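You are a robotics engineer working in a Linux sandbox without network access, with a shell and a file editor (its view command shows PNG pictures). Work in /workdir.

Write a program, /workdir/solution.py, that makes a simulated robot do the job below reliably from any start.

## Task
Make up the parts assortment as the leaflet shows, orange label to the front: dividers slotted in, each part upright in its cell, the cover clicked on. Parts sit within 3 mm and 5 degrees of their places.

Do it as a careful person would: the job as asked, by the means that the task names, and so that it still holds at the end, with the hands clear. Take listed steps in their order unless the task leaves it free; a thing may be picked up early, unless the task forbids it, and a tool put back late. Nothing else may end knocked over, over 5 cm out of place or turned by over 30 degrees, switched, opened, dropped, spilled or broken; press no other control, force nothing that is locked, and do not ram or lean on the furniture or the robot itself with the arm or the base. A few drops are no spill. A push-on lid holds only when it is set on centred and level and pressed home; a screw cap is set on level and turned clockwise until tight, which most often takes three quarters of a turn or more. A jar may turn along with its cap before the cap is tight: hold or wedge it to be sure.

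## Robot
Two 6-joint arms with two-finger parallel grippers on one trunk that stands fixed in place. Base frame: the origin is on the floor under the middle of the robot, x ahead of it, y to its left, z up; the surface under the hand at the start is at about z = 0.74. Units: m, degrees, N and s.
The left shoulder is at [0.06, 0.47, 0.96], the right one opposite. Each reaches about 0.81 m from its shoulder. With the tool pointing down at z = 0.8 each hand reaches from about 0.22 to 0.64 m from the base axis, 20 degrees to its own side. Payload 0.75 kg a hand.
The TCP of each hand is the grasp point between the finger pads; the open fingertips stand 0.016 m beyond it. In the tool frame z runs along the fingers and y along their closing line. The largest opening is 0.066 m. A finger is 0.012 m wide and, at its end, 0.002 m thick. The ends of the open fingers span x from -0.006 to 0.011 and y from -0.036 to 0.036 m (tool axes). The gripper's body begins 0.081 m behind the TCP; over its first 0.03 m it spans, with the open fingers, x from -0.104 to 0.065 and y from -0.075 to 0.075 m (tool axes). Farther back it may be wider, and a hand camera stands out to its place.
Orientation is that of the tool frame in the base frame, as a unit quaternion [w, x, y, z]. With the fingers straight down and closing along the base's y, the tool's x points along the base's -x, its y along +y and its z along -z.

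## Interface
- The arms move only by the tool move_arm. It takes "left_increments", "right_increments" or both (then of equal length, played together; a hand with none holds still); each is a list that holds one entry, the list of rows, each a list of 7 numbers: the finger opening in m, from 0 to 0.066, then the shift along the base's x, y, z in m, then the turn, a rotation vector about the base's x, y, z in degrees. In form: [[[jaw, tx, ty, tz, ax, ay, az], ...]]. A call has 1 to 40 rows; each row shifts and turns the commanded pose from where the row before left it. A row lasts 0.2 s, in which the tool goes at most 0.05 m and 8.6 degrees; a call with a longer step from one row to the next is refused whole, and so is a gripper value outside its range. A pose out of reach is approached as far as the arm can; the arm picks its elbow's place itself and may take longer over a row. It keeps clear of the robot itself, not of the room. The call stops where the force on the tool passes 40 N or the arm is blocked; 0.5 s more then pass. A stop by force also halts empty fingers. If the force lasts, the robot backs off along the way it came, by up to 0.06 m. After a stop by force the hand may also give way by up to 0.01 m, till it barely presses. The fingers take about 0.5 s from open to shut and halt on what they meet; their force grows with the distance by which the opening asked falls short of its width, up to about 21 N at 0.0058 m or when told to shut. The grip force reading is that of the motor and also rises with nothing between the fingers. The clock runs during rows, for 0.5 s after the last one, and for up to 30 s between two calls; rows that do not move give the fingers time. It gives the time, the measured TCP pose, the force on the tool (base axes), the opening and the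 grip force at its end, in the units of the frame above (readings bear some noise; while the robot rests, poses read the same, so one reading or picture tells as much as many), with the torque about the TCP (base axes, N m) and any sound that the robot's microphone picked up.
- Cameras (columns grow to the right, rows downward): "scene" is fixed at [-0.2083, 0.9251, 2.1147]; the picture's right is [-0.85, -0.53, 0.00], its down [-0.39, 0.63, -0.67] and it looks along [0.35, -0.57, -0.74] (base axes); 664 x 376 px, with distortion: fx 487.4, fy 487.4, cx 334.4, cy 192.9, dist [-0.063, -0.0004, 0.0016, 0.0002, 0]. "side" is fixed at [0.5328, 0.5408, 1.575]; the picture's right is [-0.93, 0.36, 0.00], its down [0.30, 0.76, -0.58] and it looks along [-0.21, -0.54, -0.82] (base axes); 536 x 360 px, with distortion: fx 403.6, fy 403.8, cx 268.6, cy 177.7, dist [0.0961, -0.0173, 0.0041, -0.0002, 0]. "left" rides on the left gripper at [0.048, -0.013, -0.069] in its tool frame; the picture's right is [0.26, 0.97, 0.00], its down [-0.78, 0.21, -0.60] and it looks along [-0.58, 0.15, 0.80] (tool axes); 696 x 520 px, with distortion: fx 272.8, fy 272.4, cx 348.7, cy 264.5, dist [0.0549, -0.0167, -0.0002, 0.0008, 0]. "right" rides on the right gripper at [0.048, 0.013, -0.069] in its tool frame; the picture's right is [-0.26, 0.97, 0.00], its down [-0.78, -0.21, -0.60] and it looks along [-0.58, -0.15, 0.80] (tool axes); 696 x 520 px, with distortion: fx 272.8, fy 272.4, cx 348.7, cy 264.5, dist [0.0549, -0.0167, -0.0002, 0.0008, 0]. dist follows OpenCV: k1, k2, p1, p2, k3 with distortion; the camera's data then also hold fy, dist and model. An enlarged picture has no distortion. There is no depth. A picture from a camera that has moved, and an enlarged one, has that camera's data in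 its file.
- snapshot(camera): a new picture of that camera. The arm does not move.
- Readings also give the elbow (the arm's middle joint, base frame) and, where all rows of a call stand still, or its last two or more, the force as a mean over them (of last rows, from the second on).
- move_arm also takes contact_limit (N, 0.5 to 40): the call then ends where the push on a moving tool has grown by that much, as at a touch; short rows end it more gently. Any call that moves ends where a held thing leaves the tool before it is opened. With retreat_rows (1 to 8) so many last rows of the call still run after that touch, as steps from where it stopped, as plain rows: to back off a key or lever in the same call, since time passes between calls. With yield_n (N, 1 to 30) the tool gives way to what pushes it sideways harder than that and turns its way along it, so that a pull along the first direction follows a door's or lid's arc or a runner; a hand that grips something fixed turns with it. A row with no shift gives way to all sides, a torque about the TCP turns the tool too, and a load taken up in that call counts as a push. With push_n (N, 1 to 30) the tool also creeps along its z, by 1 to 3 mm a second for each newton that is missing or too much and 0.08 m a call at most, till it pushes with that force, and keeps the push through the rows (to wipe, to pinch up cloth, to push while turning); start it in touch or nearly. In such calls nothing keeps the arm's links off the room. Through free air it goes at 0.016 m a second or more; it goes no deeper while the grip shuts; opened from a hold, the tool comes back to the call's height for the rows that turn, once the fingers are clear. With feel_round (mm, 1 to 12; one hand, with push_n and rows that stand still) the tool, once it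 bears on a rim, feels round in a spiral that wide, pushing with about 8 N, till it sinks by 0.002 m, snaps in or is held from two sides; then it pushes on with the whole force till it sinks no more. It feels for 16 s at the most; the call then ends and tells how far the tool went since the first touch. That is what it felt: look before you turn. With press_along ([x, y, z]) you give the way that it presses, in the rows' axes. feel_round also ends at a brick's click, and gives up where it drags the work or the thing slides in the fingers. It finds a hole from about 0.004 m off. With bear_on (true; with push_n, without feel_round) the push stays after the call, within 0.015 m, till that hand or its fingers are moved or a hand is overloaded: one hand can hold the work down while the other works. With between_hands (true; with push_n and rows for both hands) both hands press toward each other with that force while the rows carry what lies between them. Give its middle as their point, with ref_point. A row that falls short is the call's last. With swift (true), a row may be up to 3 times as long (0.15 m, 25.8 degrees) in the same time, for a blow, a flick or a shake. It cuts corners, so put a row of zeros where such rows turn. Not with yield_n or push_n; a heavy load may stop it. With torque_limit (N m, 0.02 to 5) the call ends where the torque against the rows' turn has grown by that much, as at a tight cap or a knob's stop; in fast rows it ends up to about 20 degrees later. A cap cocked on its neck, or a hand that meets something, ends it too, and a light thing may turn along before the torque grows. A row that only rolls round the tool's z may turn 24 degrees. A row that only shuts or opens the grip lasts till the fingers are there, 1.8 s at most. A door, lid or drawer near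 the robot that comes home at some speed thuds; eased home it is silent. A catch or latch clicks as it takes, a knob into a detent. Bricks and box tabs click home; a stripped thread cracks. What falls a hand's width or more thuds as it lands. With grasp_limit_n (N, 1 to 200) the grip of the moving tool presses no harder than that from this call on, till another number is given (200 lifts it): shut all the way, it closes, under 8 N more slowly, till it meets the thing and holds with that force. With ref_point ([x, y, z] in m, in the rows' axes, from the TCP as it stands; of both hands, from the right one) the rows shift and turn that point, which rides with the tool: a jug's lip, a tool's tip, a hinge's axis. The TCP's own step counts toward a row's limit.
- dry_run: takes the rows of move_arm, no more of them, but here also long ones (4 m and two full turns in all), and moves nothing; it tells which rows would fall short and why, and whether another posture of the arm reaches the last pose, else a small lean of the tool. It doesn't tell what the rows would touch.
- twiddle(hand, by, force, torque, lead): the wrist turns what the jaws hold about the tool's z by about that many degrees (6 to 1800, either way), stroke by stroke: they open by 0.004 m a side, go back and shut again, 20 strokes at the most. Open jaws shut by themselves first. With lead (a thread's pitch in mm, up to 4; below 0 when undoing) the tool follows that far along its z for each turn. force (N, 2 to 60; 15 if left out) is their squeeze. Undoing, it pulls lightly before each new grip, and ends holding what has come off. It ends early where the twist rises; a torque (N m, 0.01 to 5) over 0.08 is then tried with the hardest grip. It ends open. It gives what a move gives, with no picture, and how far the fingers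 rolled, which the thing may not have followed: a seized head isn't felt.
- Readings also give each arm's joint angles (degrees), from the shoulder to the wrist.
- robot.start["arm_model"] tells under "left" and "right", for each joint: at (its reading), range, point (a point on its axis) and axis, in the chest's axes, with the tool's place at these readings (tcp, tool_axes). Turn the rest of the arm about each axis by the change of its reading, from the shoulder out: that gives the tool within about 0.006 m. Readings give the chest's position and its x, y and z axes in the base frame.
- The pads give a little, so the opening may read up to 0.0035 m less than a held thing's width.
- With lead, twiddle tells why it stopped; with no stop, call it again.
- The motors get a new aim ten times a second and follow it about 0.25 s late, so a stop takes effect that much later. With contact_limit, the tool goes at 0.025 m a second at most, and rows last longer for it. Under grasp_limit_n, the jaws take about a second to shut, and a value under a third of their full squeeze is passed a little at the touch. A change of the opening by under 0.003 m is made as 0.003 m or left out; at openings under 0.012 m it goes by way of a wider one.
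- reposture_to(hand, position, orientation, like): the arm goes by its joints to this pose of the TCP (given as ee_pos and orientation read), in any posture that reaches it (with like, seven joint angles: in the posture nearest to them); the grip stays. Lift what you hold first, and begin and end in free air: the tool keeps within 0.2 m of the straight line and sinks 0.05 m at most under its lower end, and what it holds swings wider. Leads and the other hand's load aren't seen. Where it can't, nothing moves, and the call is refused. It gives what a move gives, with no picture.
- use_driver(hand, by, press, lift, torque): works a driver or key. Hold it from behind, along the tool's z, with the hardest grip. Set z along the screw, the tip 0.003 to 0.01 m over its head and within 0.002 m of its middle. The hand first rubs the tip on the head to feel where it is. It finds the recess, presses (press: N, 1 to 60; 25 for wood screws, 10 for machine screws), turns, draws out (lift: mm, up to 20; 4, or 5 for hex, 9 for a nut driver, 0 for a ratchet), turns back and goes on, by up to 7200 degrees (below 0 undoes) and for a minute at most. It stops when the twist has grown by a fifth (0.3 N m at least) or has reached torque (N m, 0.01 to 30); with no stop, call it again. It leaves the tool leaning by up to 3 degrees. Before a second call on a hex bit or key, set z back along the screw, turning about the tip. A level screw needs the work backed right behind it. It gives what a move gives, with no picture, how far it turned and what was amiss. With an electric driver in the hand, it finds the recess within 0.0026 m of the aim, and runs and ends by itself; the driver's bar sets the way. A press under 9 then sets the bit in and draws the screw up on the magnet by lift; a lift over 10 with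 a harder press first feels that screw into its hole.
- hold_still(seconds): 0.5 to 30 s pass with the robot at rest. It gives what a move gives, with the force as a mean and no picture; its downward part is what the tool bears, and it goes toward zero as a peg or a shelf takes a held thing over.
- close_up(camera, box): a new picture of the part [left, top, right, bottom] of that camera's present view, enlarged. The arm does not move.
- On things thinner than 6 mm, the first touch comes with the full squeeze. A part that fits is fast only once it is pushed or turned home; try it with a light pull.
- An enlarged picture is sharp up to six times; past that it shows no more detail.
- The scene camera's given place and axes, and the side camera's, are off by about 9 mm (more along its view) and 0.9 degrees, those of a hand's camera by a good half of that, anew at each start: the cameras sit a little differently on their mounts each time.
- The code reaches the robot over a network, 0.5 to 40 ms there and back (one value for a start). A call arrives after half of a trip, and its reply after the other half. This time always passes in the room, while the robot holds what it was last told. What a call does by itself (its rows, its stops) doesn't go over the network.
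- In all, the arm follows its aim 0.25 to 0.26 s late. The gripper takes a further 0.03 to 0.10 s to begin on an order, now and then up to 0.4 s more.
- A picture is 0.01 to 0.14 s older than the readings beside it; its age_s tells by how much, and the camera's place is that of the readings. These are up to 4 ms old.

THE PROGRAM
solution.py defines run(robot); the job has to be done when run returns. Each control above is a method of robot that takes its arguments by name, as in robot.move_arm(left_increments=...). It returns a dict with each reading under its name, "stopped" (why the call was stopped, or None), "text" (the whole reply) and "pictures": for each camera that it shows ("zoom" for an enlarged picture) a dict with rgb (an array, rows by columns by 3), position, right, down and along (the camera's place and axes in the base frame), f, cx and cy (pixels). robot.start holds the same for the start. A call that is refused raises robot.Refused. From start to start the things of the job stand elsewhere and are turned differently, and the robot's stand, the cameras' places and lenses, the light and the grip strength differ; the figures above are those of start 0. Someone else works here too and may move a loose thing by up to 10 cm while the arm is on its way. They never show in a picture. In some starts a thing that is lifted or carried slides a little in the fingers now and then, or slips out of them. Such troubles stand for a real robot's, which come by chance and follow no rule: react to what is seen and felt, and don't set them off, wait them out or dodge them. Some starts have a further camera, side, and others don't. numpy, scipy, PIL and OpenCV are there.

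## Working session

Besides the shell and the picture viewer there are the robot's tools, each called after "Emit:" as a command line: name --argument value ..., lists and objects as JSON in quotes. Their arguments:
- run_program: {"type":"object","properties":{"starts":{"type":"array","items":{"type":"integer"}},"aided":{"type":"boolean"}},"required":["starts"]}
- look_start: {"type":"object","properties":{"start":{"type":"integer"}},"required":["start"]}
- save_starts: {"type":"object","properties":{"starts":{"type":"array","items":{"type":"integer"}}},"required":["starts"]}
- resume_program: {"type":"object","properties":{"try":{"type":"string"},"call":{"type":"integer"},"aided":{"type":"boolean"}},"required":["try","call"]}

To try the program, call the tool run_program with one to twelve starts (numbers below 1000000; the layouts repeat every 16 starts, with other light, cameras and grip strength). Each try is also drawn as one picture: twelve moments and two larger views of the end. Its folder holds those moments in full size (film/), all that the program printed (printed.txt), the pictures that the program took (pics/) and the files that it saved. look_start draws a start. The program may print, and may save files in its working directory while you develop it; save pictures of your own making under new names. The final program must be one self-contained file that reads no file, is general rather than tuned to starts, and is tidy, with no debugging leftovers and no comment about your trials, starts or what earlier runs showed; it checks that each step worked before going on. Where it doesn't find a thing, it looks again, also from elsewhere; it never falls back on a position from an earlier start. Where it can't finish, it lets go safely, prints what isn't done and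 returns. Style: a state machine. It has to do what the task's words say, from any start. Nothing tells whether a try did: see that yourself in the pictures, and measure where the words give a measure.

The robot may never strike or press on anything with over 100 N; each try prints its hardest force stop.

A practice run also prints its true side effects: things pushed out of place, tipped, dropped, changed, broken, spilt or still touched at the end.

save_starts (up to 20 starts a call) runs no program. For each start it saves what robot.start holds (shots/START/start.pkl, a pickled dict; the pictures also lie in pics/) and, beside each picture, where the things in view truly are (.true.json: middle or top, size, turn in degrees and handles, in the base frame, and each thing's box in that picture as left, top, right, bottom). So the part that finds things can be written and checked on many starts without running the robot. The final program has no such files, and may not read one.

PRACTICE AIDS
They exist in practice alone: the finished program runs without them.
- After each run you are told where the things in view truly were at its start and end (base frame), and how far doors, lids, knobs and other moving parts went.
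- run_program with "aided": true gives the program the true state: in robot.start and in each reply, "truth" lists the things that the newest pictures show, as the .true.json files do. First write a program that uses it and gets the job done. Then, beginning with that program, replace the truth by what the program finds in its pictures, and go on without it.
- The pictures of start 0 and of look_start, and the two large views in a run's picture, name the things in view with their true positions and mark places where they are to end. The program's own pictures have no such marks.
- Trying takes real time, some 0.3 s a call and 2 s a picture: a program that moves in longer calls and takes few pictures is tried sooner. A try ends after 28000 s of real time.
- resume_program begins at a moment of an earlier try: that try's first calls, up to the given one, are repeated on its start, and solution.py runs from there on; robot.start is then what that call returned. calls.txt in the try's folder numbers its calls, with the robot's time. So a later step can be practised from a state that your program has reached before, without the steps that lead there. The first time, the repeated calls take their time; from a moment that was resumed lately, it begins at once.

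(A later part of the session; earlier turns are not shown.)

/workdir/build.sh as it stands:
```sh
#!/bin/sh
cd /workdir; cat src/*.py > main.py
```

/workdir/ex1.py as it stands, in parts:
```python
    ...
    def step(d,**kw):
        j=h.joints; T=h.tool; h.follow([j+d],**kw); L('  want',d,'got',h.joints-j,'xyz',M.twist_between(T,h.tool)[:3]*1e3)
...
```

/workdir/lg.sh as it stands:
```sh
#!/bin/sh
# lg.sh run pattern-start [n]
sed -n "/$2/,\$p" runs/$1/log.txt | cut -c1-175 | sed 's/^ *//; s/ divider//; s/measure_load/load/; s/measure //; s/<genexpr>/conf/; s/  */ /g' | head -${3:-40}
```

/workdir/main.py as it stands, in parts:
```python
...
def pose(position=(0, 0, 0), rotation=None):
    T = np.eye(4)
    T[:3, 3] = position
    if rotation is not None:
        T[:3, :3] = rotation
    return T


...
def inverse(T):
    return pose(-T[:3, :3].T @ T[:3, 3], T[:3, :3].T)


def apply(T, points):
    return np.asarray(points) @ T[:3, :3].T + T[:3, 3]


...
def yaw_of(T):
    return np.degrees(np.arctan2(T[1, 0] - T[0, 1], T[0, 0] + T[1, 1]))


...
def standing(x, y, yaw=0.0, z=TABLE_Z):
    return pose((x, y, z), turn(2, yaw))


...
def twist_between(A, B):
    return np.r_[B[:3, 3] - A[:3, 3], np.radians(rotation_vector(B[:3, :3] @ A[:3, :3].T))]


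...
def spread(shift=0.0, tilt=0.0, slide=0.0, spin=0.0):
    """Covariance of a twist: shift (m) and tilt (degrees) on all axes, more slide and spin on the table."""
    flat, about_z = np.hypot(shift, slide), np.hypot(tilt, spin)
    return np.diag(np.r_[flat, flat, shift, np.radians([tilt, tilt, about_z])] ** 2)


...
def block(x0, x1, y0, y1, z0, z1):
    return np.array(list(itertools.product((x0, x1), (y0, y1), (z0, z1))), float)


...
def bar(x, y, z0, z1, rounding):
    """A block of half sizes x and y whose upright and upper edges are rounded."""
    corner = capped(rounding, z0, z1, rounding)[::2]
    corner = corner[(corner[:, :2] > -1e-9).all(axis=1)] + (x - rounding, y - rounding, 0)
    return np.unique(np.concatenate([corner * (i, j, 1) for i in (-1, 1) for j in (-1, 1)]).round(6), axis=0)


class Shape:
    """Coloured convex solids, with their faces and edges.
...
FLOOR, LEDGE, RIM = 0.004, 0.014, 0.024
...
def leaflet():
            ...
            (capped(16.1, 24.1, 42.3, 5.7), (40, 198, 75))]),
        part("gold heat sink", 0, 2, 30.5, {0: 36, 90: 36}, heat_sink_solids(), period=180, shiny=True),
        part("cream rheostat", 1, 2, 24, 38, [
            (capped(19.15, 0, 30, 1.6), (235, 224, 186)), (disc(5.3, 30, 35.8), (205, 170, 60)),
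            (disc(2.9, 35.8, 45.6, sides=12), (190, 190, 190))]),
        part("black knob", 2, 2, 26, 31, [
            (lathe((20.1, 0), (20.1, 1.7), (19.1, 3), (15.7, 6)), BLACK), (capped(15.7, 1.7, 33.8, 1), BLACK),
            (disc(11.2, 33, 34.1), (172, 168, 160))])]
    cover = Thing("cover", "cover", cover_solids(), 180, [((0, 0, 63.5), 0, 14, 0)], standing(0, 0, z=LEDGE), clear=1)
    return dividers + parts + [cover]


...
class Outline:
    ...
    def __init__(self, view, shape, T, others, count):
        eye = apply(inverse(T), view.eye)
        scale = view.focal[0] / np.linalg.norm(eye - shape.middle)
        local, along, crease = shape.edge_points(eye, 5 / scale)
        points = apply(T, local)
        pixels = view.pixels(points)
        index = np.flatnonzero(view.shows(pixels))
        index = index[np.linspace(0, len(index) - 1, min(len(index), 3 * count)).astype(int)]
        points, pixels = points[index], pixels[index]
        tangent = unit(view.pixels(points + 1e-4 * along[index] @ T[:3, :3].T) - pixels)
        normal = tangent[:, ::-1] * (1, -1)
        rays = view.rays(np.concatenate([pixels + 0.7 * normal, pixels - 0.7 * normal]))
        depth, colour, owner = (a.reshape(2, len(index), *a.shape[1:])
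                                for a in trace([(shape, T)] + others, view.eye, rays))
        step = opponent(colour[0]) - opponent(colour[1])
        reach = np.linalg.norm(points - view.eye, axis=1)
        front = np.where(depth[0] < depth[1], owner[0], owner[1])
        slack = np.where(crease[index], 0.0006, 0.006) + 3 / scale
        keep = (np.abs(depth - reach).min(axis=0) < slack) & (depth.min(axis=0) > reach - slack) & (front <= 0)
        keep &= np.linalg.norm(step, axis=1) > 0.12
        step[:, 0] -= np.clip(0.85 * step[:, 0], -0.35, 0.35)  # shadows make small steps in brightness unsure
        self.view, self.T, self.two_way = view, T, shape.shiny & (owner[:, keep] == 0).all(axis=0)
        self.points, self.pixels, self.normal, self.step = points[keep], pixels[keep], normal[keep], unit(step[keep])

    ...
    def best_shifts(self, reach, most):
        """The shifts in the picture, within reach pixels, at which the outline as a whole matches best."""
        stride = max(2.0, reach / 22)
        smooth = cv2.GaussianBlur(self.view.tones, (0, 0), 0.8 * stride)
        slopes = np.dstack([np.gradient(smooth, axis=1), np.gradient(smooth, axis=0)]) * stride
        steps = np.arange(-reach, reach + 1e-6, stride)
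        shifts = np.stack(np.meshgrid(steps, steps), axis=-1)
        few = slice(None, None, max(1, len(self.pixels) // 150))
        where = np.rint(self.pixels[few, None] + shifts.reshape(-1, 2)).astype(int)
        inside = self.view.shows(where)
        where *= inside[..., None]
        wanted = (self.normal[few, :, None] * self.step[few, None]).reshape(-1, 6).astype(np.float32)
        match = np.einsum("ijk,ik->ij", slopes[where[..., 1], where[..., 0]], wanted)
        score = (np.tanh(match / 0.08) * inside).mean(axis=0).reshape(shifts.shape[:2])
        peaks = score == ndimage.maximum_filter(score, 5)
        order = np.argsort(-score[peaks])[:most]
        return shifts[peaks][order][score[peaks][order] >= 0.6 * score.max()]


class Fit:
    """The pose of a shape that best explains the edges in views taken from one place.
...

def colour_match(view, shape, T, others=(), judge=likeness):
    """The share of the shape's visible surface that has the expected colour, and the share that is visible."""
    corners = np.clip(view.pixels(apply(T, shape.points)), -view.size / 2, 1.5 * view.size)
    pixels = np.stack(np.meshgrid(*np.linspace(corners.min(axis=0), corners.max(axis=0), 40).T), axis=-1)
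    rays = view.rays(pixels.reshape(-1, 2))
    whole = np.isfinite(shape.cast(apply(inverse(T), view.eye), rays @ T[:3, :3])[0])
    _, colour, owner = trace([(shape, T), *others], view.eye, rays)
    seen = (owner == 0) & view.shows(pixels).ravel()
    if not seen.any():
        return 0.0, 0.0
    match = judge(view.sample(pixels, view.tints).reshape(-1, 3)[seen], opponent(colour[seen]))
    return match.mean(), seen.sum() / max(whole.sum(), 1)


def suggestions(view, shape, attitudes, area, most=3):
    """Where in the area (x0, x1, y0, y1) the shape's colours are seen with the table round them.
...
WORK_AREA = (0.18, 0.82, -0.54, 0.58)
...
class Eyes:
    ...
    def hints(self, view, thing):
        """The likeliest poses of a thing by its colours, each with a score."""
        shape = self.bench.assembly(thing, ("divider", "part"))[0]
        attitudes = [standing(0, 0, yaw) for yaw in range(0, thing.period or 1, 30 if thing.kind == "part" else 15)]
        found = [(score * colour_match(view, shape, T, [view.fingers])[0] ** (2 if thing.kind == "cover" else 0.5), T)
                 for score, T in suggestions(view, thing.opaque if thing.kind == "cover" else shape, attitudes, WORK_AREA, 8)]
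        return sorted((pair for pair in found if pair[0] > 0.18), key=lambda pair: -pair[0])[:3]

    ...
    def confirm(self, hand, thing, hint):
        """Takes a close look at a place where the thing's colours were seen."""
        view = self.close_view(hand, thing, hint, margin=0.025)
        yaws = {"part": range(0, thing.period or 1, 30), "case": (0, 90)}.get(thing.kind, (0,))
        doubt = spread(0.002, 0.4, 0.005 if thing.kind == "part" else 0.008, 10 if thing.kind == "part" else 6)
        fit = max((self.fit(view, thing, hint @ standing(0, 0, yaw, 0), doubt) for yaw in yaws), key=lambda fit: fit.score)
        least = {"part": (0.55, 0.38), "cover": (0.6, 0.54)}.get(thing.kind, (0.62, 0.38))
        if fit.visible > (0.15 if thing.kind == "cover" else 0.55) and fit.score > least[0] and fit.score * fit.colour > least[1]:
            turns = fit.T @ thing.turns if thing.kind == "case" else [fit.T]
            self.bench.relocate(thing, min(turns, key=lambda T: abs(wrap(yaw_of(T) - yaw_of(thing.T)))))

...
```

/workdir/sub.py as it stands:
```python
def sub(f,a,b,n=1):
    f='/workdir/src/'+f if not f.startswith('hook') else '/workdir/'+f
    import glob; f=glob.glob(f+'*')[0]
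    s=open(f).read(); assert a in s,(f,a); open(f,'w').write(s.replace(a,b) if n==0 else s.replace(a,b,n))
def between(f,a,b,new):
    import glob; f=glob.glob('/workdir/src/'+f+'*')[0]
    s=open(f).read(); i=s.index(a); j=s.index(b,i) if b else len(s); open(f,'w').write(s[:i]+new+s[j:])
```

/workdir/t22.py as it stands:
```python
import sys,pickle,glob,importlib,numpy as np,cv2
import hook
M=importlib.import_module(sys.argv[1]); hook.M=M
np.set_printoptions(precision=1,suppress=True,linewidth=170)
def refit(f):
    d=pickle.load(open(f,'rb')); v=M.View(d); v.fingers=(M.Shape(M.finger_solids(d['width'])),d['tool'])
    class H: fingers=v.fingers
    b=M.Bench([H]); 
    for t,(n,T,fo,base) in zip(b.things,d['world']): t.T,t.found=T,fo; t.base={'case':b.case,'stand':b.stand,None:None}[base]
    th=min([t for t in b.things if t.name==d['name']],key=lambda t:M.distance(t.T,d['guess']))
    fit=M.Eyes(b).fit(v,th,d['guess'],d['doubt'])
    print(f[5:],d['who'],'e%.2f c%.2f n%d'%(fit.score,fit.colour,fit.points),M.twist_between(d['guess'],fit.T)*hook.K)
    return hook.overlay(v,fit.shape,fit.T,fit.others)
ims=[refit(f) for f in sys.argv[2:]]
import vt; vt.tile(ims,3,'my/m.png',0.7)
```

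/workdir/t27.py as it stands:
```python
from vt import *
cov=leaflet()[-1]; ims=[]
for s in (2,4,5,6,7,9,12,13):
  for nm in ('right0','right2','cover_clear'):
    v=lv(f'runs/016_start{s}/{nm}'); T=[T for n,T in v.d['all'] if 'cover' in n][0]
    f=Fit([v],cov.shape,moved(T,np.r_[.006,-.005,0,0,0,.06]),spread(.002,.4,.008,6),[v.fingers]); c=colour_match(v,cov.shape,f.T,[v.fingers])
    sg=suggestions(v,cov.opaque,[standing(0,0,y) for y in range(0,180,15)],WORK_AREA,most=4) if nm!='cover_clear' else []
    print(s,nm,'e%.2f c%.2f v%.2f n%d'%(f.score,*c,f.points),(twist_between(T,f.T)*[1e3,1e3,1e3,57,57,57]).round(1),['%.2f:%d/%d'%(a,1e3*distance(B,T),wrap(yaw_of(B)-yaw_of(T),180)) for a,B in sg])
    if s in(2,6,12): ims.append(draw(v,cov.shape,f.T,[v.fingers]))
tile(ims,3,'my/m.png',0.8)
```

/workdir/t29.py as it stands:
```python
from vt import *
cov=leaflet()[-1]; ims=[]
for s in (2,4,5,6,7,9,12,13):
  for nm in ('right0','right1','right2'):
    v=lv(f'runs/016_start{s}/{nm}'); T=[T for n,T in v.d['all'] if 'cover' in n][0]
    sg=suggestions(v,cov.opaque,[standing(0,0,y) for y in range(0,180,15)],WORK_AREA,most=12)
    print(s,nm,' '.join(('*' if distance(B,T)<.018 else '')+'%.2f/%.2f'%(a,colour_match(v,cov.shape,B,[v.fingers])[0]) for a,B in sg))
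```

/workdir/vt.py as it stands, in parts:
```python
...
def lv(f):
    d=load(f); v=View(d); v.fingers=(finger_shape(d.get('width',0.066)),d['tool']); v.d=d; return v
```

```bash
cd /workdir; sh lg.sh 025_start2 'PICK' 50; echo; sh lg.sh 025_start3 'PICK' 14; echo;  sh lg.sh 025_start9 'insert' 30
```

```text
PICK 82 t145 cover right pitch 1 cost 0.2 (483.7 -307.9 0.7 y94.3 t0.6) -> (334.6 -1.7 13.9 y89.4 t0.1)
fit 84 cover e0.83 c0.93 v0.49 n257 OK (484.0 -305.2 0.3 y94.5 t0.5) d [0.31 2.67 0.3 0.42 0.19 0.24]
fit 86 cover e0.70 c0.91 v0.37 n226 OK (484.2 -305.6 0.2 y94.5 t0.4) d [ 0.15 -0.43 0.21 0.44 0.07 -0.02]
settle 88 True [0.8 -1.7 -2.7|-0.6] [-0.7 -1.4 -1.7|-0.0] [0.7 -0.5 -1.2|0.1]
jaw 89 0.0 -> 13.3 moved [-0.51 -0.16 0.26]
settle 91 True [0.0 0.0 35.0|0.0] [1.8 0.2 4.7|-0.1] [1.0 0.4 1.8|-0.1]
fit 92 load cover e0.65 c0.90 v0.37 n186 OK (480.6 -303.9 33.5 y94.9 t2.3) d [-0.86 2.34 0.01 1.85 0.11 0.33]
fit 92 load cover e0.64 c0.89 v0.36 n186 OK (480.7 -303.7 33.4 y94.9 t2.5) d [-0.78 2.6 -0.06 2.07 0.06 0.38]
carry 92 t157
fit 94 load cover e0.32 c0.78 v0.35 n186 BAD (333.4 -3.5 35.1 y89.5 t1.7) d [-0.02 -2.02 -0.2 -1.48 -0.02 -0.1 ]
fit 94 load cover e0.33 c0.78 v0.35 n189 BAD (333.3 -4.2 35.2 y89.4 t2.4) d [-0.15 -2.71 -0.16 -2.12 0.09 -0.19]
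fit 94 load cover e0.33 c0.78 v0.36 n186 BAD (333.2 -4.5 35.3 y89.3 t2.6) d [ 0.25 24.42 -6.35 22.59 -0.37 -0.31]
fit 94 load cover e0.32 c0.78 v0.38 n173 BAD (333.4 -1.3 35.0 y89.7 t0.2) d [ -0.57 -27.28 -6.24 -24.56 0.43 0.25]
fit 94 load cover e0.31 c0.78 v0.35 n184 BAD (333.1 -6.0 35.2 y89.2 t4.0) d [ 0.54 45.16 -23.75 46.29 -0.83 -0.51]
fit 94 load cover e0.25 c0.72 v0.42 n214 BAD (334.5 46.1 49.9 y89.7 t37.2) d [ 0.09 -2.3 -8.29 -12.57 -0.02 0.17]
fit 95 case e0.75 c0.89 v0.49 n301 OK (334.0 -1.7 -0.2 y-90.6 t0.2) d [-0.53 0.02 -0.16 -0.09 -0.19 0.01]
insert 95 t167
fit 98 case e0.75 c0.87 v0.50 n295 OK (334.4 -1.3 -0.1 y-90.6 t0.0) d [ 0.34 0.45 -0.11 0. -0.05 -0. ]
fit 99 side_view case e0.78 c0.66 v1.00 n604 OK (334.9 0.2 1.5 y-90.6 t0.5) d [ 0.57 1.48 1.65 -0.13 -0.47 0.03]
fit 100 load cover e0.37 c0.71 v0.96 n296 BAD (336.8 -3.4 31.9 y89.4 t1.3) d [-0.11 -1.2 0.08 -1.26 0.16 0.18]
fit 100 load cover e0.38 c0.71 v0.96 n300 BAD (336.5 -3.9 32.0 y89.2 t1.8) d [-0.37 -1.73 0.19 -1.73 0.36 0.05]
fit 100 load cover e0.37 c0.71 v0.96 n300 BAD (336.5 -4.0 32.0 y89.3 t1.8) d [ 0.32 25.64 -5.98 23.18 -0.26 -0.05]
fit 100 load cover e0.38 c0.71 v0.96 n298 BAD (336.5 -3.7 32.0 y89.2 t1.6) d [ -1.07 -29.01 -5.87 -26.53 0.98 0.16]
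fit 100 load cover e0.20 c0.68 v0.66 n229 BAD (335.5 -42.6 53.5 y88.7 t42.5) d [-0.2 9.29 -1.69 7.45 -0.44 -0.54]
fit 100 load cover e0.00 c0.55 v0.75 n0 BAD (338.1 47.7 54.9 y89.0 t50.0) d [0. 0. 0. 0. 0. 0.]
settle 103 True [-2.7 0.1 -4.4|-0.0] [0.8 -0.6 3.4|0.3] [0.3 2.4 1.9|-0.1] [0.5 -0.6 1.6|-0.0]
line 104 None miss [ 0.14 -0.57 -5.99 -0.13 0.03 -0.03] F [-2.4, -4.6, 3.6] w 0.0133
fit 105 case e0.71 c0.87 v0.45 n304 OK (334.1 -1.6 -0.2 y-90.6 t0.1) d [-0.23 -0.35 -0.19 -0.14 0.02 0.01]
fit 106 side_view case e0.75 c0.66 v0.99 n576 OK (334.9 0.2 1.7 y-90.5 t0.5) d [ 0.75 1.85 1.88 0.04 -0.54 0.08]
fit 107 load cover e0.38 c0.72 v0.96 n304 BAD (333.8 -0.6 21.5 y89.4 t0.7) d [-0.17 0.33 -0.39 0.55 0.24 -0.03]
fit 107 load cover e0.38 c0.72 v0.96 n304 BAD (333.9 -0.3 21.4 y89.4 t1.0) d [-0.08 0.64 -0.45 0.83 0.17 0. ]
fit 107 load cover e0.38 c0.72 v0.96 n304 BAD (333.8 -0.6 21.5 y89.4 t0.7) d [ 0.42 27.83 -6.38 25.58 -0.31 -0.06]
fit 107 load cover e0.37 c0.72 v0.96 n303 BAD (333.9 -0.1 21.4 y89.4 t1.2) d [ -0.73 -26.56 -6.66 -23.97 0.77 0.03]
fit 107 load cover e0.20 c0.72 v0.87 n268 BAD (332.9 -27.5 23.5 y89.0 t24.2) d [ 0.07 23.27 -21.46 25.63 -0.44 -0.65]
fit 107 load cover e0.00 c0.57 v0.83 n0 BAD (335.2 48.7 45.2 y89.3 t50.1) d [0. 0. 0. 0. 0. 0.]
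over 9.2 miss [-0.31 0.95 7.68 0.82 0.15 -0.01]
fit 109 case e0.76 c0.88 v0.44 n291 OK (333.9 -1.5 -0.5 y-90.7 t0.2) d [-0.26 0.13 -0.49 -0.09 -0.2 -0.06]
fit 110 side_view case e0.79 c0.65 v1.00 n600 OK (334.9 0.2 1.5 y-90.7 t0.5) d [ 1.04 1.64 1.99 -0.04 -0.32 0.02]
fit 111 load cover e0.39 c0.71 v0.96 n294 BAD (332.8 1.2 35.6 y89.1 t0.4) d [-0.71 -0.44 -0.35 -0.39 0.39 -0.14]
fit 111 load cover e0.39 c0.71 v0.96 n294 BAD (332.8 1.1 35.6 y89.0 t0.4) d [-0.69 -0.55 -0.37 -0.49 0.37 -0.16]
fit 111 load cover e0.39 c0.71 v0.96 n294 BAD (332.9 0.7 35.6 y88.9 t0.7) d [ 0.12 26.71 -6.58 24.18 -0.38 -0.23]
fit 111 load cover e0.38 c0.71 v0.96 n294 BAD (332.9 1.6 35.6 y89.2 t0.2) d [ -1.36 -27.64 -6.46 -25.01 1.01 -0.04]
fit 111 load cover e0.38 c0.71 v0.96 n296 BAD (332.9 0.3 35.5 y88.9 t1.1) d [ 0.79 48.72 -23.93 48.8 -1.15 -0.27]
fit 111 load cover e0.00 c0.55 v0.72 n0 BAD (334.8 51.7 59.2 y89.4 t50.1) d [0. 0. 0. 0. 0. 0.]
settle 114 True [0.2 -3.3 -8.6|0.3] [0.6 0.6 3.5|0.1] [2.7 1.7 1.3|-0.0] [-0.7 -0.5 -2.1|-0.1]
line 115 None miss [-0.37 -1.06 -3.2 -0.4 0.05 -0.22] F [-0.7, 0.3, 1.9] w 0.0133
fit 116 case e0.65 c0.86 v0.42 n293 OK (334.1 -1.7 0.2 y-90.7 t0.2) d [ 0.24 -0.26 0.24 -0.14 -0.06 -0.07]
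fit 117 side_view case e0.76 c0.66 v0.99 n563 OK (335.2 0.1 1.5 y-90.7 t0.6) d [ 1.08 1.87 1.24 0.02 -0.51 0.01]
fit 118 load cover e0.38 c0.72 v0.96 n293 BAD (333.7 0.1 19.5 y89.8 t0.9) d [-0.3 0.45 0.8 0.57 0.21 0.27]
fit 118 load cover e0.38 c0.72 v0.96 n294 BAD (333.7 0.1 19.5 y89.8 t0.9) d [-0.35 0.43 0.83 0.58 0.24 0.27]

PICK 69 t114 cover right pitch 1 cost 0.2 (521.0 -258.7 1.1 y83.3 t0.7) -> (416.0 -39.2 14.3 y84.8 t0.3)
fit 71 cover e0.64 c0.74 v0.50 n248 OK (525.9 -257.2 -1.8 y83.8 t0.5) d [ 4.91 1.5 -1.82 0.46 0.09 0.42]
fit 73 cover e0.44 c0.73 v0.36 n248 BAD (526.1 -257.6 -4.3 y83.5 t0.2) d [ 0.23 -0.37 -4.3 0.24 0.05 -0.26]
jaw 75 26.0 -> 25.9 moved [ 0.2 0. -0.1]
PICK 76 t124 cover right pitch 0 cost 0.2 (525.9 -257.2 -1.8 y83.8 t0.5) -> (416.0 -39.2 14.3 y84.8 t0.3)
fit 78 cover e0.51 c0.74 v0.45 n257 BAD (525.7 -257.3 -1.7 y83.3 t0.4) d [-0.18 -0.07 -1.7 0.39 0.1 -0.45]
search 78 t126
fit 81 conf cover e0.85 c0.78 v0.63 n334 OK (525.5 -258.5 -0.7 y83.2 t0.2) d [ 0.48 -0.55 -0.75 -0.24 -0.05 -6.76]
PICK 81 t131 cover right pitch 0 cost 0.2 (525.5 -258.5 -0.7 y83.2 t0.2) -> (416.0 -39.2 14.3 y84.8 t0.3)
fit 83 cover e0.58 c0.74 v0.48 n249 OK (525.7 -257.3 -1.5 y83.7 t0.4) d [ 0.22 1.24 -1.5 0.41 0.11 0.5 ]
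fit 85 cover e0.45 c0.74 v0.36 n249 BAD (526.0 -257.6 -3.8 y83.5 t0.3) d [ 0.3 -0.29 -3.8 0.28 0.05 -0.24]
jaw 87 26.0 -> 25.9 moved [ 0.01 -0.11 0.31]
PICK 88 t140 cover right pitch 0 cost 0.2 (525.7 -257.3 -1.5 y83.7 t0.4) -> (416.0 -39.2 14.3 y84.8 t0.3)
fit 90 cover e0.51 c0.74 v0.47 n252 BAD (525.7 -257.4 -3.3 y83.5 t0.4) d [ 0.05 -0.07 -3.27 0.39 0.11 -0.23]

insert 92 t163
fit 95 case e0.82 c0.84 v0.44 n265 OK (344.0 -59.7 -0.2 y-91.0 t0.2) d [ 0.1 0.26 -0.21 -0.16 -0.15 -0.01]
fit 96 side_view case e0.85 c0.69 v1.00 n607 OK (346.5 -52.0 -1.4 y-90.6 t0.7) d [ 2.53 7.68 -1.21 0.36 -0.51 0.36]
fit 97 load cover e0.44 c0.67 v0.96 n277 BAD (344.6 -56.5 32.8 y89.0 t0.5) d [ 0.33 1.09 -0.55 0.45 0.27 0.13]
fit 97 load cover e0.44 c0.67 v0.96 n277 BAD (344.6 -56.5 32.8 y89.0 t0.5) d [ 0.29 1.12 -0.53 0.47 0.29 0.15]
fit 97 load cover e0.44 c0.67 v0.96 n279 BAD (344.5 -56.4 32.8 y89.2 t0.7) d [ 1.21 28.09 -6.51 25.59 -0.44 0.5 ]
fit 97 load cover e0.43 c0.67 v0.96 n277 BAD (344.5 -56.6 32.8 y88.9 t0.5) d [ -0.6 -25.83 -6.52 -24.6 1.2 -0.2 ]
fit 97 load cover e0.44 c0.67 v0.96 n282 BAD (344.3 -56.8 32.9 y89.2 t0.4) d [ 1.97 49.51 -23.15 50.22 -1.09 0.7 ]
fit 97 load cover e0.00 c0.53 v0.77 n0 BAD (345.6 -9.0 56.1 y89.4 t50.1) d [0. 0. 0. 0. 0. 0.]
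settle 105 False [-1.1 -2.7 -5.5|0.0] [-2.4 -0.3 -0.6|0.1] [1.2 0.8 -0.6|-0.1] [0.9 -0.1 0.7|0.2] [-0.5 -1.6 0.8|-0.1] [1.2 2.1 2.2|0.2] [-0.5 1.1 1.1|-0.1] [1.2 0.2 0.4|-0
line 106 None miss [ 0.22 -0.1 -0.09 -0.1 0.12 -0.13] F [0.2, 0.2, 1.2] w 0.0133
fit 107 case e0.70 c0.82 v0.44 n260 OK (343.0 -61.3 -0.2 y-91.5 t0.2) d [-1.01 -1.64 -0.19 -0.2 -0.02 -0.5 ]
fit 108 side_view case e0.80 c0.68 v0.98 n562 OK (345.7 -53.2 -1.2 y-91.2 t0.7) d [ 2.77 8.12 -1.04 0.41 -0.69 0.3 ]
fit 109 load cover e0.40 c0.68 v0.95 n272 BAD (342.9 -59.9 16.6 y89.3 t0.5) d [-0.67 -0.09 0.71 0.53 0.15 0.18]
fit 109 load cover e0.41 c0.68 v0.95 n271 BAD (342.9 -59.8 16.6 y89.4 t0.6) d [-0.7 0.08 0.72 0.68 0.16 0.21]
fit 109 load cover e0.40 c0.68 v0.95 n271 BAD (343.1 -60.0 16.6 y89.2 t0.4) d [ 0.44 26.93 -5.11 25.43 -0.75 0.47]
fit 109 load cover e0.40 c0.68 v0.95 n268 BAD (342.8 -59.5 16.6 y89.5 t0.8) d [ -1.53 -26.69 -5.49 -24.09 0.93 -0.05]
fit 109 load cover e0.23 c0.65 v0.88 n271 BAD (342.2 -79.3 18.0 y88.0 t17.1) d [ 0.5 29.77 -20.44 32.88 -1.3 -0.32]
fit 109 load cover e0.34 c0.56 v0.84 n136 BAD (345.7 3.0 43.7 y90.3 t55.9) d [ 0.95 13.88 4.55 5.97 -0.83 0.08]
over 3.9 miss [-0.05 1.35 2.78 0.67 -0.1 0.8 ]
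line 110 None miss [ 0.18 -0.79 -2.96 -0.18 0.1 -0.55] F [-5.9, -8.3, 1.5] w 0.0133
!! 111 None ['heard: snap'] [ -7.1 -11.4 21.9]
release 111 t203
jaw 113 25.5 -> 25.7 moved [ 2.24 3.36 -6.7 ]
fit 115 case e0.71 c0.84 v0.43 n318 OK (345.3 -58.4 -0.1 y-91.5 t0.4) d [ 2.3 2.92 -0.12 -0.36 -0.04 -0.05]
fit 116 cover e0.20 c0.73 v0.41 n254 BAD (345.5 -58.0 14.5 y88.2 t0.2) d [ 0.26 0.31 0.6 0.22 -0.03 -0.27]
CHECK cover False [-0. -0. 0. -0. -0. 0.]
search 116 t209
fit 120 conf cover e0.67 c0.65 v0.51 n128 OK (654.2 -225.6 2.1 y167.8 t0.2) d [24.19 -3.57 2.07 -0.14 0.06 2.82]
fit 121 conf cover e0.43 c0.61 v0.56 n203 BAD (608.9 -5.1 -0.3 y89.6 t0.0) d [ 2.9 -8.1 -0.28 0.02 -0.01 -0.37]
```

```bash
cd /workdir; grep -E '!!|over ' runs/025_start2/log.txt; python3 - <<'E'
import cv2,numpy as np
def r(f): return cv2.imread('runs/025_start'+f+'_cover.jpg')
a=np.vstack([r('9/dbg/097'),r('2/dbg/107'),np.hstack([r('3/dbg/073'),r('9/dbg/116')]),np.hstack([r('9/dbg/120'),r('3/dbg/078')])])
cv2.imwrite('my/m.png',cv2.resize(a,None,fx=.75,fy=.75,interpolation=cv2.INTER_AREA))
E
```

```text
   fit 42 <genexpr> cover e0.42 c0.73 v0.69 n285 BAD (560.9 111.3 1.0 y88.4 t0.1) d [-0.11  0.28  0.98  0.12 -0.02 -1.61]
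   fit 43 <genexpr> cover e0.49 c0.68 v0.76 n249 BAD (588.9 141.1 1.4 y4.2 t0.1) d [  3.86   3.08   1.41   0.08  -0.07 -10.78]
   fit 51 <genexpr> cover e0.41 c0.73 v0.62 n255 BAD (556.0 53.7 0.6 y88.5 t0.2) d [  1.01 -15.34   0.59   0.16   0.01  -1.47]
   fit 58 <genexpr> cover e0.46 c0.64 v0.48 n198 BAD (561.8 159.8 0.4 y88.4 t0.0) d [ 0.76 -8.19  0.36  0.03 -0.01 -1.6 ]
   fit 66 <genexpr> cover e0.77 c0.97 v0.68 n288 OK (483.7 -307.9 0.7 y94.3 t0.6) d [ -2.28   1.14   0.74  -0.06   0.56 -10.72]
PICK 82 t145 cover right pitch 1 cost 0.2 (483.7 -307.9 0.7 y94.3 t0.6) -> (334.6 -1.7 13.9 y89.4 t0.1)
   fit 84 measure cover e0.83 c0.93 v0.49 n257 OK (484.0 -305.2 0.3 y94.5 t0.5) d [0.31 2.67 0.3  0.42 0.19 0.24]
   fit 86 measure cover e0.70 c0.91 v0.37 n226 OK (484.2 -305.6 0.2 y94.5 t0.4) d [ 0.15 -0.43  0.21  0.44  0.07 -0.02]
   fit 92 load cover e0.65 c0.90 v0.37 n186 OK (480.6 -303.9 33.5 y94.9 t2.3) d [-0.86  2.34  0.01  1.85  0.11  0.33]
   fit 92 load cover e0.64 c0.89 v0.36 n186 OK (480.7 -303.7 33.4 y94.9 t2.5) d [-0.78  2.6  -0.06  2.07  0.06  0.38]
   fit 94 load cover e0.32 c0.78 v0.35 n186 BAD (333.4 -3.5 35.1 y89.5 t1.7) d [-0.02 -2.02 -0.2  -1.48 -0.02 -0.1 ]
   fit 94 load cover e0.33 c0.78 v0.35 n189 BAD (333.3 -4.2 35.2 y89.4 t2.4) d [-0.15 -2.71 -0.16 -2.12  0.09 -0.19]
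   fit 94 load cover e0.33 c0.78 v0.36 n186 BAD (333.2 -4.5 35.3 y89.3 t2.6) d [ 0.25 24.42 -6.35 22.59 -0.37 -0.31]
   fit 94 load cover e0.32 c0.78 v0.38 n173 BAD (333.4 -1.3 35.0 y89.7 t0.2) d [ -0.57 -27.28  -6.24 -24.56   0.43   0.25]
   fit 94 load cover e0.31 c0.78 v0.35 n184 BAD (333.1 -6.0 35.2 y89.2 t4.0) d [  0.54  45.16 -23.75  46.29  -0.83  -0.51]
   fit 94 load cover e0.25 c0.72 v0.42 n214 BAD (334.5 46.1 49.9 y89.7 t37.2) d [  0.09  -2.3   -8.29 -12.57  -0.02   0.17]
   fit 100 load cover e0.37 c0.71 v0.96 n296 BAD (336.8 -3.4 31.9 y89.4 t1.3) d [-0.11 -1.2   0.08 -1.26  0.16  0.18]
   fit 100 load cover e0.38 c0.71 v0.96 n300 BAD (336.5 -3.9 32.0 y89.2 t1.8) d [-0.37 -1.73  0.19 -1.73  0.36  0.05]
   fit 100 load cover e0.37 c0.71 v0.96 n300 BAD (336.5 -4.0 32.0 y89.3 t1.8) d [ 0.32 25.64 -5.98 23.18 -0.26 -0.05]
   fit 100 load cover e0.38 c0.71 v0.96 n298 BAD (336.5 -3.7 32.0 y89.2 t1.6) d [ -1.07 -29.01  -5.87 -26.53   0.98   0.16]
   fit 100 load cover e0.20 c0.68 v0.66 n229 BAD (335.5 -42.6 53.5 y88.7 t42.5) d [-0.2   9.29 -1.69  7.45 -0.44 -0.54]
   fit 100 load cover e0.00 c0.55 v0.75 n0 BAD (338.1 47.7 54.9 y89.0 t50.0) d [0. 0. 0. 0. 0. 0.]
   fit 107 load cover e0.38 c0.72 v0.96 n304 BAD (333.8 -0.6 21.5 y89.4 t0.7) d [-0.17  0.33 -0.39  0.55  0.24 -0.03]
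   fit 107 load cover e0.38 c0.72 v0.96 n304 BAD (333.9 -0.3 21.4 y89.4 t1.0) d [-0.08  0.64 -0.45  0.83  0.17  0.  ]
   fit 107 load cover e0.38 c0.72 v0.96 n304 BAD (333.8 -0.6 21.5 y89.4 t0.7) d [ 0.42 27.83 -6.38 25.58 -0.31 -0.06]
   fit 107 load cover e0.37 c0.72 v0.96 n303 BAD (333.9 -0.1 21.4 y89.4 t1.2) d [ -0.73 -26.56  -6.66 -23.97   0.77   0.03]
   fit 107 load cover e0.20 c0.72 v0.87 n268 BAD (332.9 -27.5 23.5 y89.0 t24.2) d [  0.07  23.27 -21.46  25.63  -0.44  -0.65]
   fit 107 load cover e0.00 c0.57 v0.83 n0 BAD (335.2 48.7 45.2 y89.3 t50.1) d [0. 0. 0. 0. 0. 0.]
   over 9.2 miss [-0.31  0.95  7.68  0.82  0.15 -0.01]
   fit 111 load cover e0.39 c0.71 v0.96 n294 BAD (332.8 1.2 35.6 y89.1 t0.4) d [-0.71 -0.44 -0.35 -0.39  0.39 -0.14]
   fit 111 load cover e0.39 c0.71 v0.96 n294 BAD (332.8 1.1 35.6 y89.0 t0.4) d [-0.69 -0.55 -0.37 -0.49  0.37 -0.16]
   fit 111 load cover e0.39 c0.71 v0.96 n294 BAD (332.9 0.7 35.6 y88.9 t0.7) d [ 0.12 26.71 -6.58 24.18 -0.38 -0.23]
   fit 111 load cover e0.38 c0.71 v0.96 n294 BAD (332.9 1.6 35.6 y89.2 t0.2) d [ -1.36 -27.64  -6.46 -25.01   1.01  -0.04]
   fit 111 load cover e0.38 c0.71 v0.96 n296 BAD (332.9 0.3 35.5 y88.9 t1.1) d [  0.79  48.72 -23.93  48.8   -1.15  -0.27]
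   fit 111 load cover e0.00 c0.55 v0.72 n0 BAD (334.8 51.7 59.2 y89.4 t50.1) d [0. 0. 0. 0. 0. 0.]
   fit 118 load cover e0.38 c0.72 v0.96 n293 BAD (333.7 0.1 19.5 y89.8 t0.9) d [-0.3   0.45  0.8   0.57  0.21  0.27]
   fit 118 load cover e0.38 c0.72 v0.96 n294 BAD (333.7 0.1 19.5 y89.8 t0.9) d [-0.35  0.43  0.83  0.58  0.24  0.27]
   fit 118 load cover e0.38 c0.72 v0.96 n294 BAD (333.8 -0.0 19.5 y89.8 t0.8) d [ 0.37 28.06 -5.3  25.45 -0.27  0.52]
   fit 118 load cover e0.38 c0.72 v0.96 n289 BAD (333.7 0.4 19.5 y89.8 t1.1) d [ -0.79 -27.    -5.41 -24.18   0.65   0.03]
   fit 118 load cover e0.18 c0.73 v0.87 n263 BAD (333.4 -26.3 20.3 y89.1 t23.2) d [  0.58  24.4  -21.82  26.47  -0.44   0.11]
   fit 118 load cover e0.00 c0.58 v0.86 n0 BAD (334.7 50.0 42.2 y90.1 t50.3) d [0. 0. 0. 0. 0. 0.]
   over 6.8 miss [-0.38  1.82  5.25  1.02  0.01  0.55]
   !! 120 None ['heard: snap']  [-4.5 -7.9 20.2]
   fit 125 measure cover e0.18 c0.77 v0.39 n223 BAD (336.1 2.0 14.3 y88.8 t0.3) d [-0.09  0.18 -0.13 -0.03  0.19 -0.29]
  CHECK cover False [ 0. -0.  0. -0.  0. -0.]
   fit 132 <genexpr> cover e0.43 c0.65 v0.64 n125 BAD (294.4 119.6 -0.1 y-0.9 t0.0) d [15.45  5.59 -0.13  0.01 -0.02 -0.93]
   fit 141 <genexpr> cover e0.43 c0.73 v0.62 n283 BAD (546.0 -251.7 1.2 y88.1 t0.1) d [ 0.02  0.33  1.15  0.08 -0.01 -1.9 ]
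   fit 147 <genexpr> cover e0.69 c0.66 v0.93 n229 OK (632.4 -253.3 -0.2 y171.5 t0.0) d [17.39 -4.33 -0.17  0.02  0.02  6.52]
   fit 152 <genexpr> cover e0.48 c0.69 v0.72 n182 BAD (566.7 -143.0 1.3 y88.0 t0.3) d [-0.28  6.97  1.26 -0.28  0.   -1.95]
   fit 159 <genexpr> cover e0.43 c0.58 v0.82 n217 BAD (552.1 195.8 0.6 y88.2 t0.0) d [ 3.14 -2.16  0.61  0.    0.02 -1.76]
   fit 166 <genexpr> cover e0.45 c0.70 v0.70 n154 BAD (564.2 -175.4 1.0 y88.3 t0.1) d [ 0.2  16.58  0.98 -0.1   0.01 -1.72]
   fit 174 <genexpr> cover e0.42 c0.71 v0.60 n247 BAD (549.1 -218.9 1.8 y87.9 t0.0) d [ 0.05  0.09  1.81 -0.04 -0.   -2.07]
   fit 175 <genexpr> cover e0.58 c0.65 v0.91 n280 OK (594.4 -252.3 1.7 y173.4 t0.1) d [21.37 -3.31  1.66 -0.06 -0.03  8.42]
   fit 176 <genexpr> cover e0.65 c0.58 v0.96 n222 OK (649.0 -259.1 -0.2 y-6.3 t0.2) d [34.01 -4.11 -0.19 -0.15 -0.   -6.33]
   fit 179 <genexpr> cover e0.45 c0.69 v0.76 n217 BAD (544.2 -280.8 -0.6 y87.7 t0.1) d [ 1.17  1.19 -0.6  -0.09 -0.02 -2.27]
   fit 181 <genexpr> cover e0.53 c0.68 v0.63 n177 BAD (569.1 -308.3 0.5 y-1.9 t0.1) d [ 2.12  0.69  0.54  0.05  0.05 -1.86]
```

View /workdir/my/m.png

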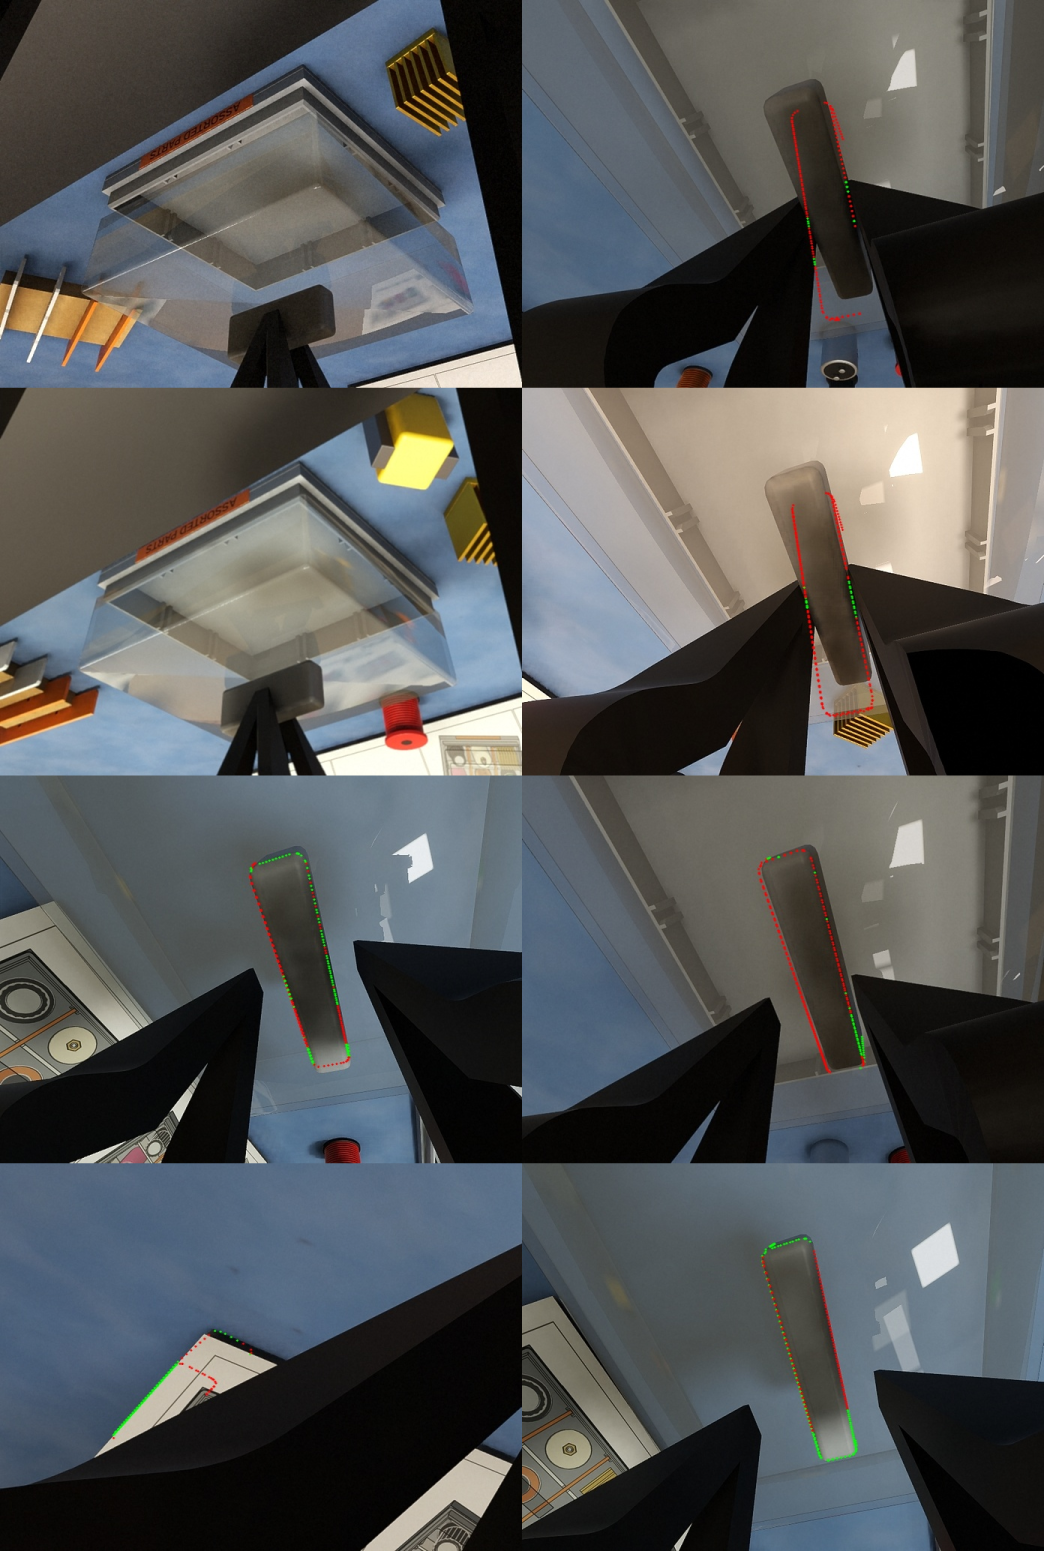

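```bash
cd /workdir; python3 - <<'E'
from sub import *
sub('30','''        self.view, self.T, self.two_way = view, T, shape.shiny & (owner[:, keep] == 0).all(axis=0)
''','''        two_way = shape.shiny & (owner == 0).all(axis=0)
        step[two_way] = (1, 0, 0)
        self.view, self.T, self.two_way = view, T, two_way[keep]
''')
sub('20','standing(0, 0, z=LEDGE), clear=1)','standing(0, 0, z=LEDGE),\n                  clear=1, shiny=True)')
sub('35','def colour_match','''def haziness(tones, _):
    """How much tones look like the table's, seen through the cover."""
    return np.clip(2 - np.abs(tones[..., 1] + 0.175) / 0.055, 0, 1)


def colour_match''')
E
sh build.sh; sed -i 's/colour_match(v,cov.shape,B,\[v.fingers\])/colour_match(v,cov.shape,B,[v.fingers],haziness)/; s/most=12/most=8/' t29.py; python3 t29.py | grep -v right1; python3 t27.py | cut -c1-75 | grep -v right0; grep -n -i "heard" runs/025_start9/calls.txt | head -3; python3 t22.py main runs/025_start3/dbg/0{73,78,85}_cover.pkl runs/025_start9/dbg/116_cover.pkl runs/025_start2/dbg/125_cover.pkl runs/023_start8/dbg/*gold.pkl 2>&1 | cut -c1-120 | head -12
```

```text
2 right0 0.72/0.46 *0.70/0.75 0.68/0.47 0.66/0.32 0.62/0.27 0.58/0.23 0.57/0.28 0.57/0.12
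2 right2 *0.80/0.87 0.70/0.24 0.64/0.23 0.62/0.17 0.60/0.02 0.60/0.02 0.58/0.03 0.57/0.83
4 right0 *0.80/0.71 0.68/0.35 0.61/0.24 0.60/0.31 0.60/0.37 0.57/0.21 0.56/0.12 0.55/0.55
4 right2 0.81/0.37 *0.73/0.88 0.70/0.17 0.66/0.07 0.65/0.19 0.62/0.06 0.61/0.05 0.60/0.03
5 right0 *0.81/0.67 0.65/0.55 0.63/0.65 0.62/0.43 0.56/0.21 0.55/0.34 0.53/0.23 0.51/0.30
5 right2 *0.71/0.86 0.70/0.39 0.69/0.46 0.67/0.23 0.67/0.46 0.57/0.35 0.55/0.34 0.54/0.16
6 right0 0.78/0.82 *0.77/0.76 0.72/0.46 0.69/0.25 0.68/0.70 0.68/0.29 0.67/0.63 0.67/0.61
6 right2 0.79/0.49 *0.77/0.90 0.71/0.44 0.69/0.19 0.68/0.11 0.65/0.41 0.64/0.60 0.62/0.55
7 right0 *0.93/0.63 0.64/0.37 0.56/0.36 0.48/0.62 0.48/0.35 0.47/0.64 0.47/0.14 0.45/0.30
7 right2 *0.81/0.80 0.69/0.03 0.62/0.27 0.59/0.30 0.58/0.35 0.57/0.30 0.56/0.41 0.55/0.04
9 right0 *0.79/0.70 0.64/0.36 0.61/0.15 0.59/0.12 0.58/0.16 0.57/0.39 0.55/0.20 0.52/0.41
9 right2 0.82/0.37 0.76/0.43 *0.71/0.82 0.69/0.02 0.65/0.18 0.63/0.69 0.61/0.07 0.61/0.19
12 right0 0.71/0.45 *0.67/0.66 0.65/0.67 0.63/0.56 0.62/0.36 0.60/0.39 0.58/0.30 0.54/0.43
12 right2 0.74/0.42 0.72/0.27 0.67/0.54 0.66/0.14 0.65/0.53 0.64/0.47 *0.63/0.87 0.59/0.16
13 right0 *0.92/0.74 0.68/0.26 0.63/0.32 0.61/0.08 0.56/0.22 0.53/0.04 0.53/0.24 0.53/0.42
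13 right2 0.82/0.44 *0.80/0.83 0.69/0.13 0.67/0.08 0.66/0.09 0.62/0.37 0.62/0.13 0.59/0.02
2 right2 e0.83 c0.94 v0.74 n82 [ 1.   2.   0.4  0.1 -0.  -0.3] ['0.80:4/-4'
2 cover_clear e0.86 c0.95 v0.61 n260 [ 2.6  1.1 -6.1  0.   0.   0.1] []
4 right2 e0.91 c0.95 v0.99 n76 [ 3.1 -1.4 -2.8  0.   0.2  1.1] ['0.81:76/0'
4 cover_clear e0.36 c0.93 v0.54 n343 [-4.9  5.  -0.3 -0.1 -0.   0.7] []
5 right2 e0.76 c0.95 v0.98 n82 [ 1.2 -0.  -4.5  0.1  0.1  0.1] ['0.71:1/2',
5 cover_clear e0.34 c0.90 v0.55 n359 [-6.2  2.7 -3.3  0.  -0.  -0.1] []
6 right2 e0.89 c0.94 v0.97 n74 [ 1.8 -0.1 -1.8 -0.  -0.  -0.4] ['0.79:68/1'
6 cover_clear e0.84 c0.96 v0.55 n317 [ 2.9 -0.2 -3.  -0.2 -0.3 -0.5] []
7 right2 e0.96 c0.95 v0.98 n73 [ 1.9 -0.6 -2.  -0.   0.1  0.2] ['0.81:0/5',
7 cover_clear e0.31 c0.79 v0.58 n375 [  5.7 -12.5   0.    0.   -0.    0.4] 
9 right2 e0.94 c0.94 v0.94 n76 [-1.2 -0.4 -1.8  0.   0.1  0.4] ['0.82:77/0'
9 cover_clear e0.29 c0.91 v0.54 n326 [11.9 -3.6 -0.1  0.   0.   0.3] []
12 right2 e0.72 c0.94 v0.94 n77 [-2.8 -2.7 -1.6  0.1  0.   0.2] ['0.74:165/
12 cover_clear e0.35 c0.91 v0.44 n369 [-12.7   2.3  -0.1  -0.1  -0.1   0. ]
13 right2 e0.96 c0.94 v0.98 n75 [-0.4 -1.6 -1.4  0.1 -0.  -0.2] ['0.82:77/-
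13 cover_clear e0.36 c0.92 v0.49 n326 [-5.1  8.6 -0.4 -0.  -0.1 -0. ] []
025_start3/dbg/073_cover.pkl measure e0.90 c0.73 n255 [-0.4 -0.8 -0.8 -0.1  0.  -0.4]
025_start3/dbg/078_cover.pkl measure e0.87 c0.75 n299 [ 0.  -0.5 -1.5  0.1 -0.1 -0.4]
025_start3/dbg/085_cover.pkl measure e0.86 c0.74 n306 [ 0.3 -0.2 -1.4  0.3 -0.3 -0.2]
025_start9/dbg/116_cover.pkl measure e0.90 c0.73 n255 [ 0.2 -0.5 -1.3 -0.4 -0.4 -0.2]
025_start2/dbg/125_cover.pkl measure e0.90 c0.77 n263 [-0.1 -0.6 -1.7 -0.2 -0.3 -0.1]
023_start8/dbg/665_gold.pkl measure e0.94 c0.00 n115 [-0.6 -0.3 -0.4 -0.4 -0.6 -0.3]
```

```bash
cd /workdir; python3 - <<'E'
from sub import *
sub('30','''slopes[where[..., 1], where[..., 0]], wanted)
''','''slopes[where[..., 1], where[..., 0]], wanted)
        match[self.two_way[few]] = np.abs(match[self.two_way[few]])
''')
between('70','        found = [(score * colour_match','        return sorted((pair','''        solid, judge, power = (thing.opaque, haziness, 2) if thing.kind == "cover" else (shape, likeness, 0.5)
        found = [(score * colour_match(view, shape, T, [view.fingers], judge)[0] ** power, T)
                 for score, T in suggestions(view, solid, attitudes, WORK_AREA, most=8)]
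''')
sub('70','"cover": (0.6, 0.54)','"cover": (0.7, 0.5)')
E
sh build.sh; cat > t30.py <<'E'
from vt import *
vs=[]
for s in (2,4,5,6,7,9,12,13):
    v=lv(f'runs/016_start{s}/cover_clear'); vs.append((v,[T for n,T in v.d['all'] if 'cover' in n][0]))
for f in ['3/dbg/073','3/dbg/078','3/dbg/085','3/dbg/090','9/dbg/116','2/dbg/125']:
    v=lv(f'runs/025_start{f}_cover'); T=v.d['guess']; vs.append((v,standing(*T[:2,3],yaw_of(T),.74 if f[0]=='3' else .754)))
def test(x=35,y=7.05,z0=49,r=3,ring=None):
    h=bar(x,y,z0,71,r); zr=71-r/2
    S=Shape([(block(-87.5,87.5,-81.5,81.5,0,z0),(117,133,155)),(h[h[:,2]<zr+.1],(150,160,175)),(h[h[:,2]>zr-.1],(186,194,200))],True,clear=1)
    out=[]
    for v,T in vs:
        f=Fit([v],S,T,spread(.002,1.0,.003,2),[v.fingers]); e=apply(inverse(T),v.eye); d=inverse(T)@f.T
        out.append([f.score,np.degrees(twist_between(pose(),d)[3])*np.sign(e[1]),d[2,3]*1e3])
    out=np.array(out); print(x,y,z0,r,'far',np.median(out[:8],0).round(2),'near',np.median(out[8:],0).round(2))
for y in (7,7.15):
  for z0 in (49,51):
    for r in (2.6,3.2): test(35,y,z0,r)
E
python3 t30.py;  python3 t27.py | cut -c1-65 | grep clear
```

```text
35 7 49 2.6 far [ 0.9  -1.83 -1.74] near [ 0.87 -0.81  0.28]
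35 7 49 3.2 far [ 0.91 -1.84 -0.15] near [ 0.86 -1.    1.01]
35 7 51 2.6 far [ 0.89 -0.14 -0.43] near [ 0.87 -0.74  0.28]
35 7 51 3.2 far [ 0.9  -0.2   1.39] near [ 0.85 -0.92  1.1 ]
35 7.15 49 2.6 far [ 0.85 -1.78 -2.94] near [ 0.89 -0.11 -1.11]
35 7.15 49 3.2 far [ 0.88 -1.79 -1.01] near [ 0.88 -0.74 -0.45]
35 7.15 51 2.6 far [ 0.86  0.13 -3.08] near [ 0.89 -0.45 -1.41]
35 7.15 51 3.2 far [ 0.86  0.03 -0.01] near [ 0.88 -0.83 -0.42]
2 cover_clear e0.86 c0.95 v0.61 n260 [ 2.6  1.1 -6.1  0.   0.   0
4 cover_clear e0.86 c0.97 v0.56 n337 [ 3.1 -1.1 -2.5 -0.1  0.2  0
5 cover_clear e0.74 c0.93 v0.57 n357 [ 0.5  0.8 -3.   0.2  0.4 -0
6 cover_clear e0.84 c0.96 v0.55 n316 [ 2.9 -0.1 -3.  -0.1 -0.3 -0
7 cover_clear e0.94 c0.84 v0.57 n371 [ 3.6 -0.3 -4.5  0.4 -0.1  0
9 cover_clear e0.87 c0.97 v0.52 n332 [-0.7 -0.3 -2.6 -0.1  0.1  0
12 cover_clear e0.69 c0.92 v0.50 n361 [-2.6 -2.3 -2.7  0.1  0.4  
13 cover_clear e0.91 c0.96 v0.51 n321 [-0.8 -0.4 -0.1  0.1  0.1 -
```

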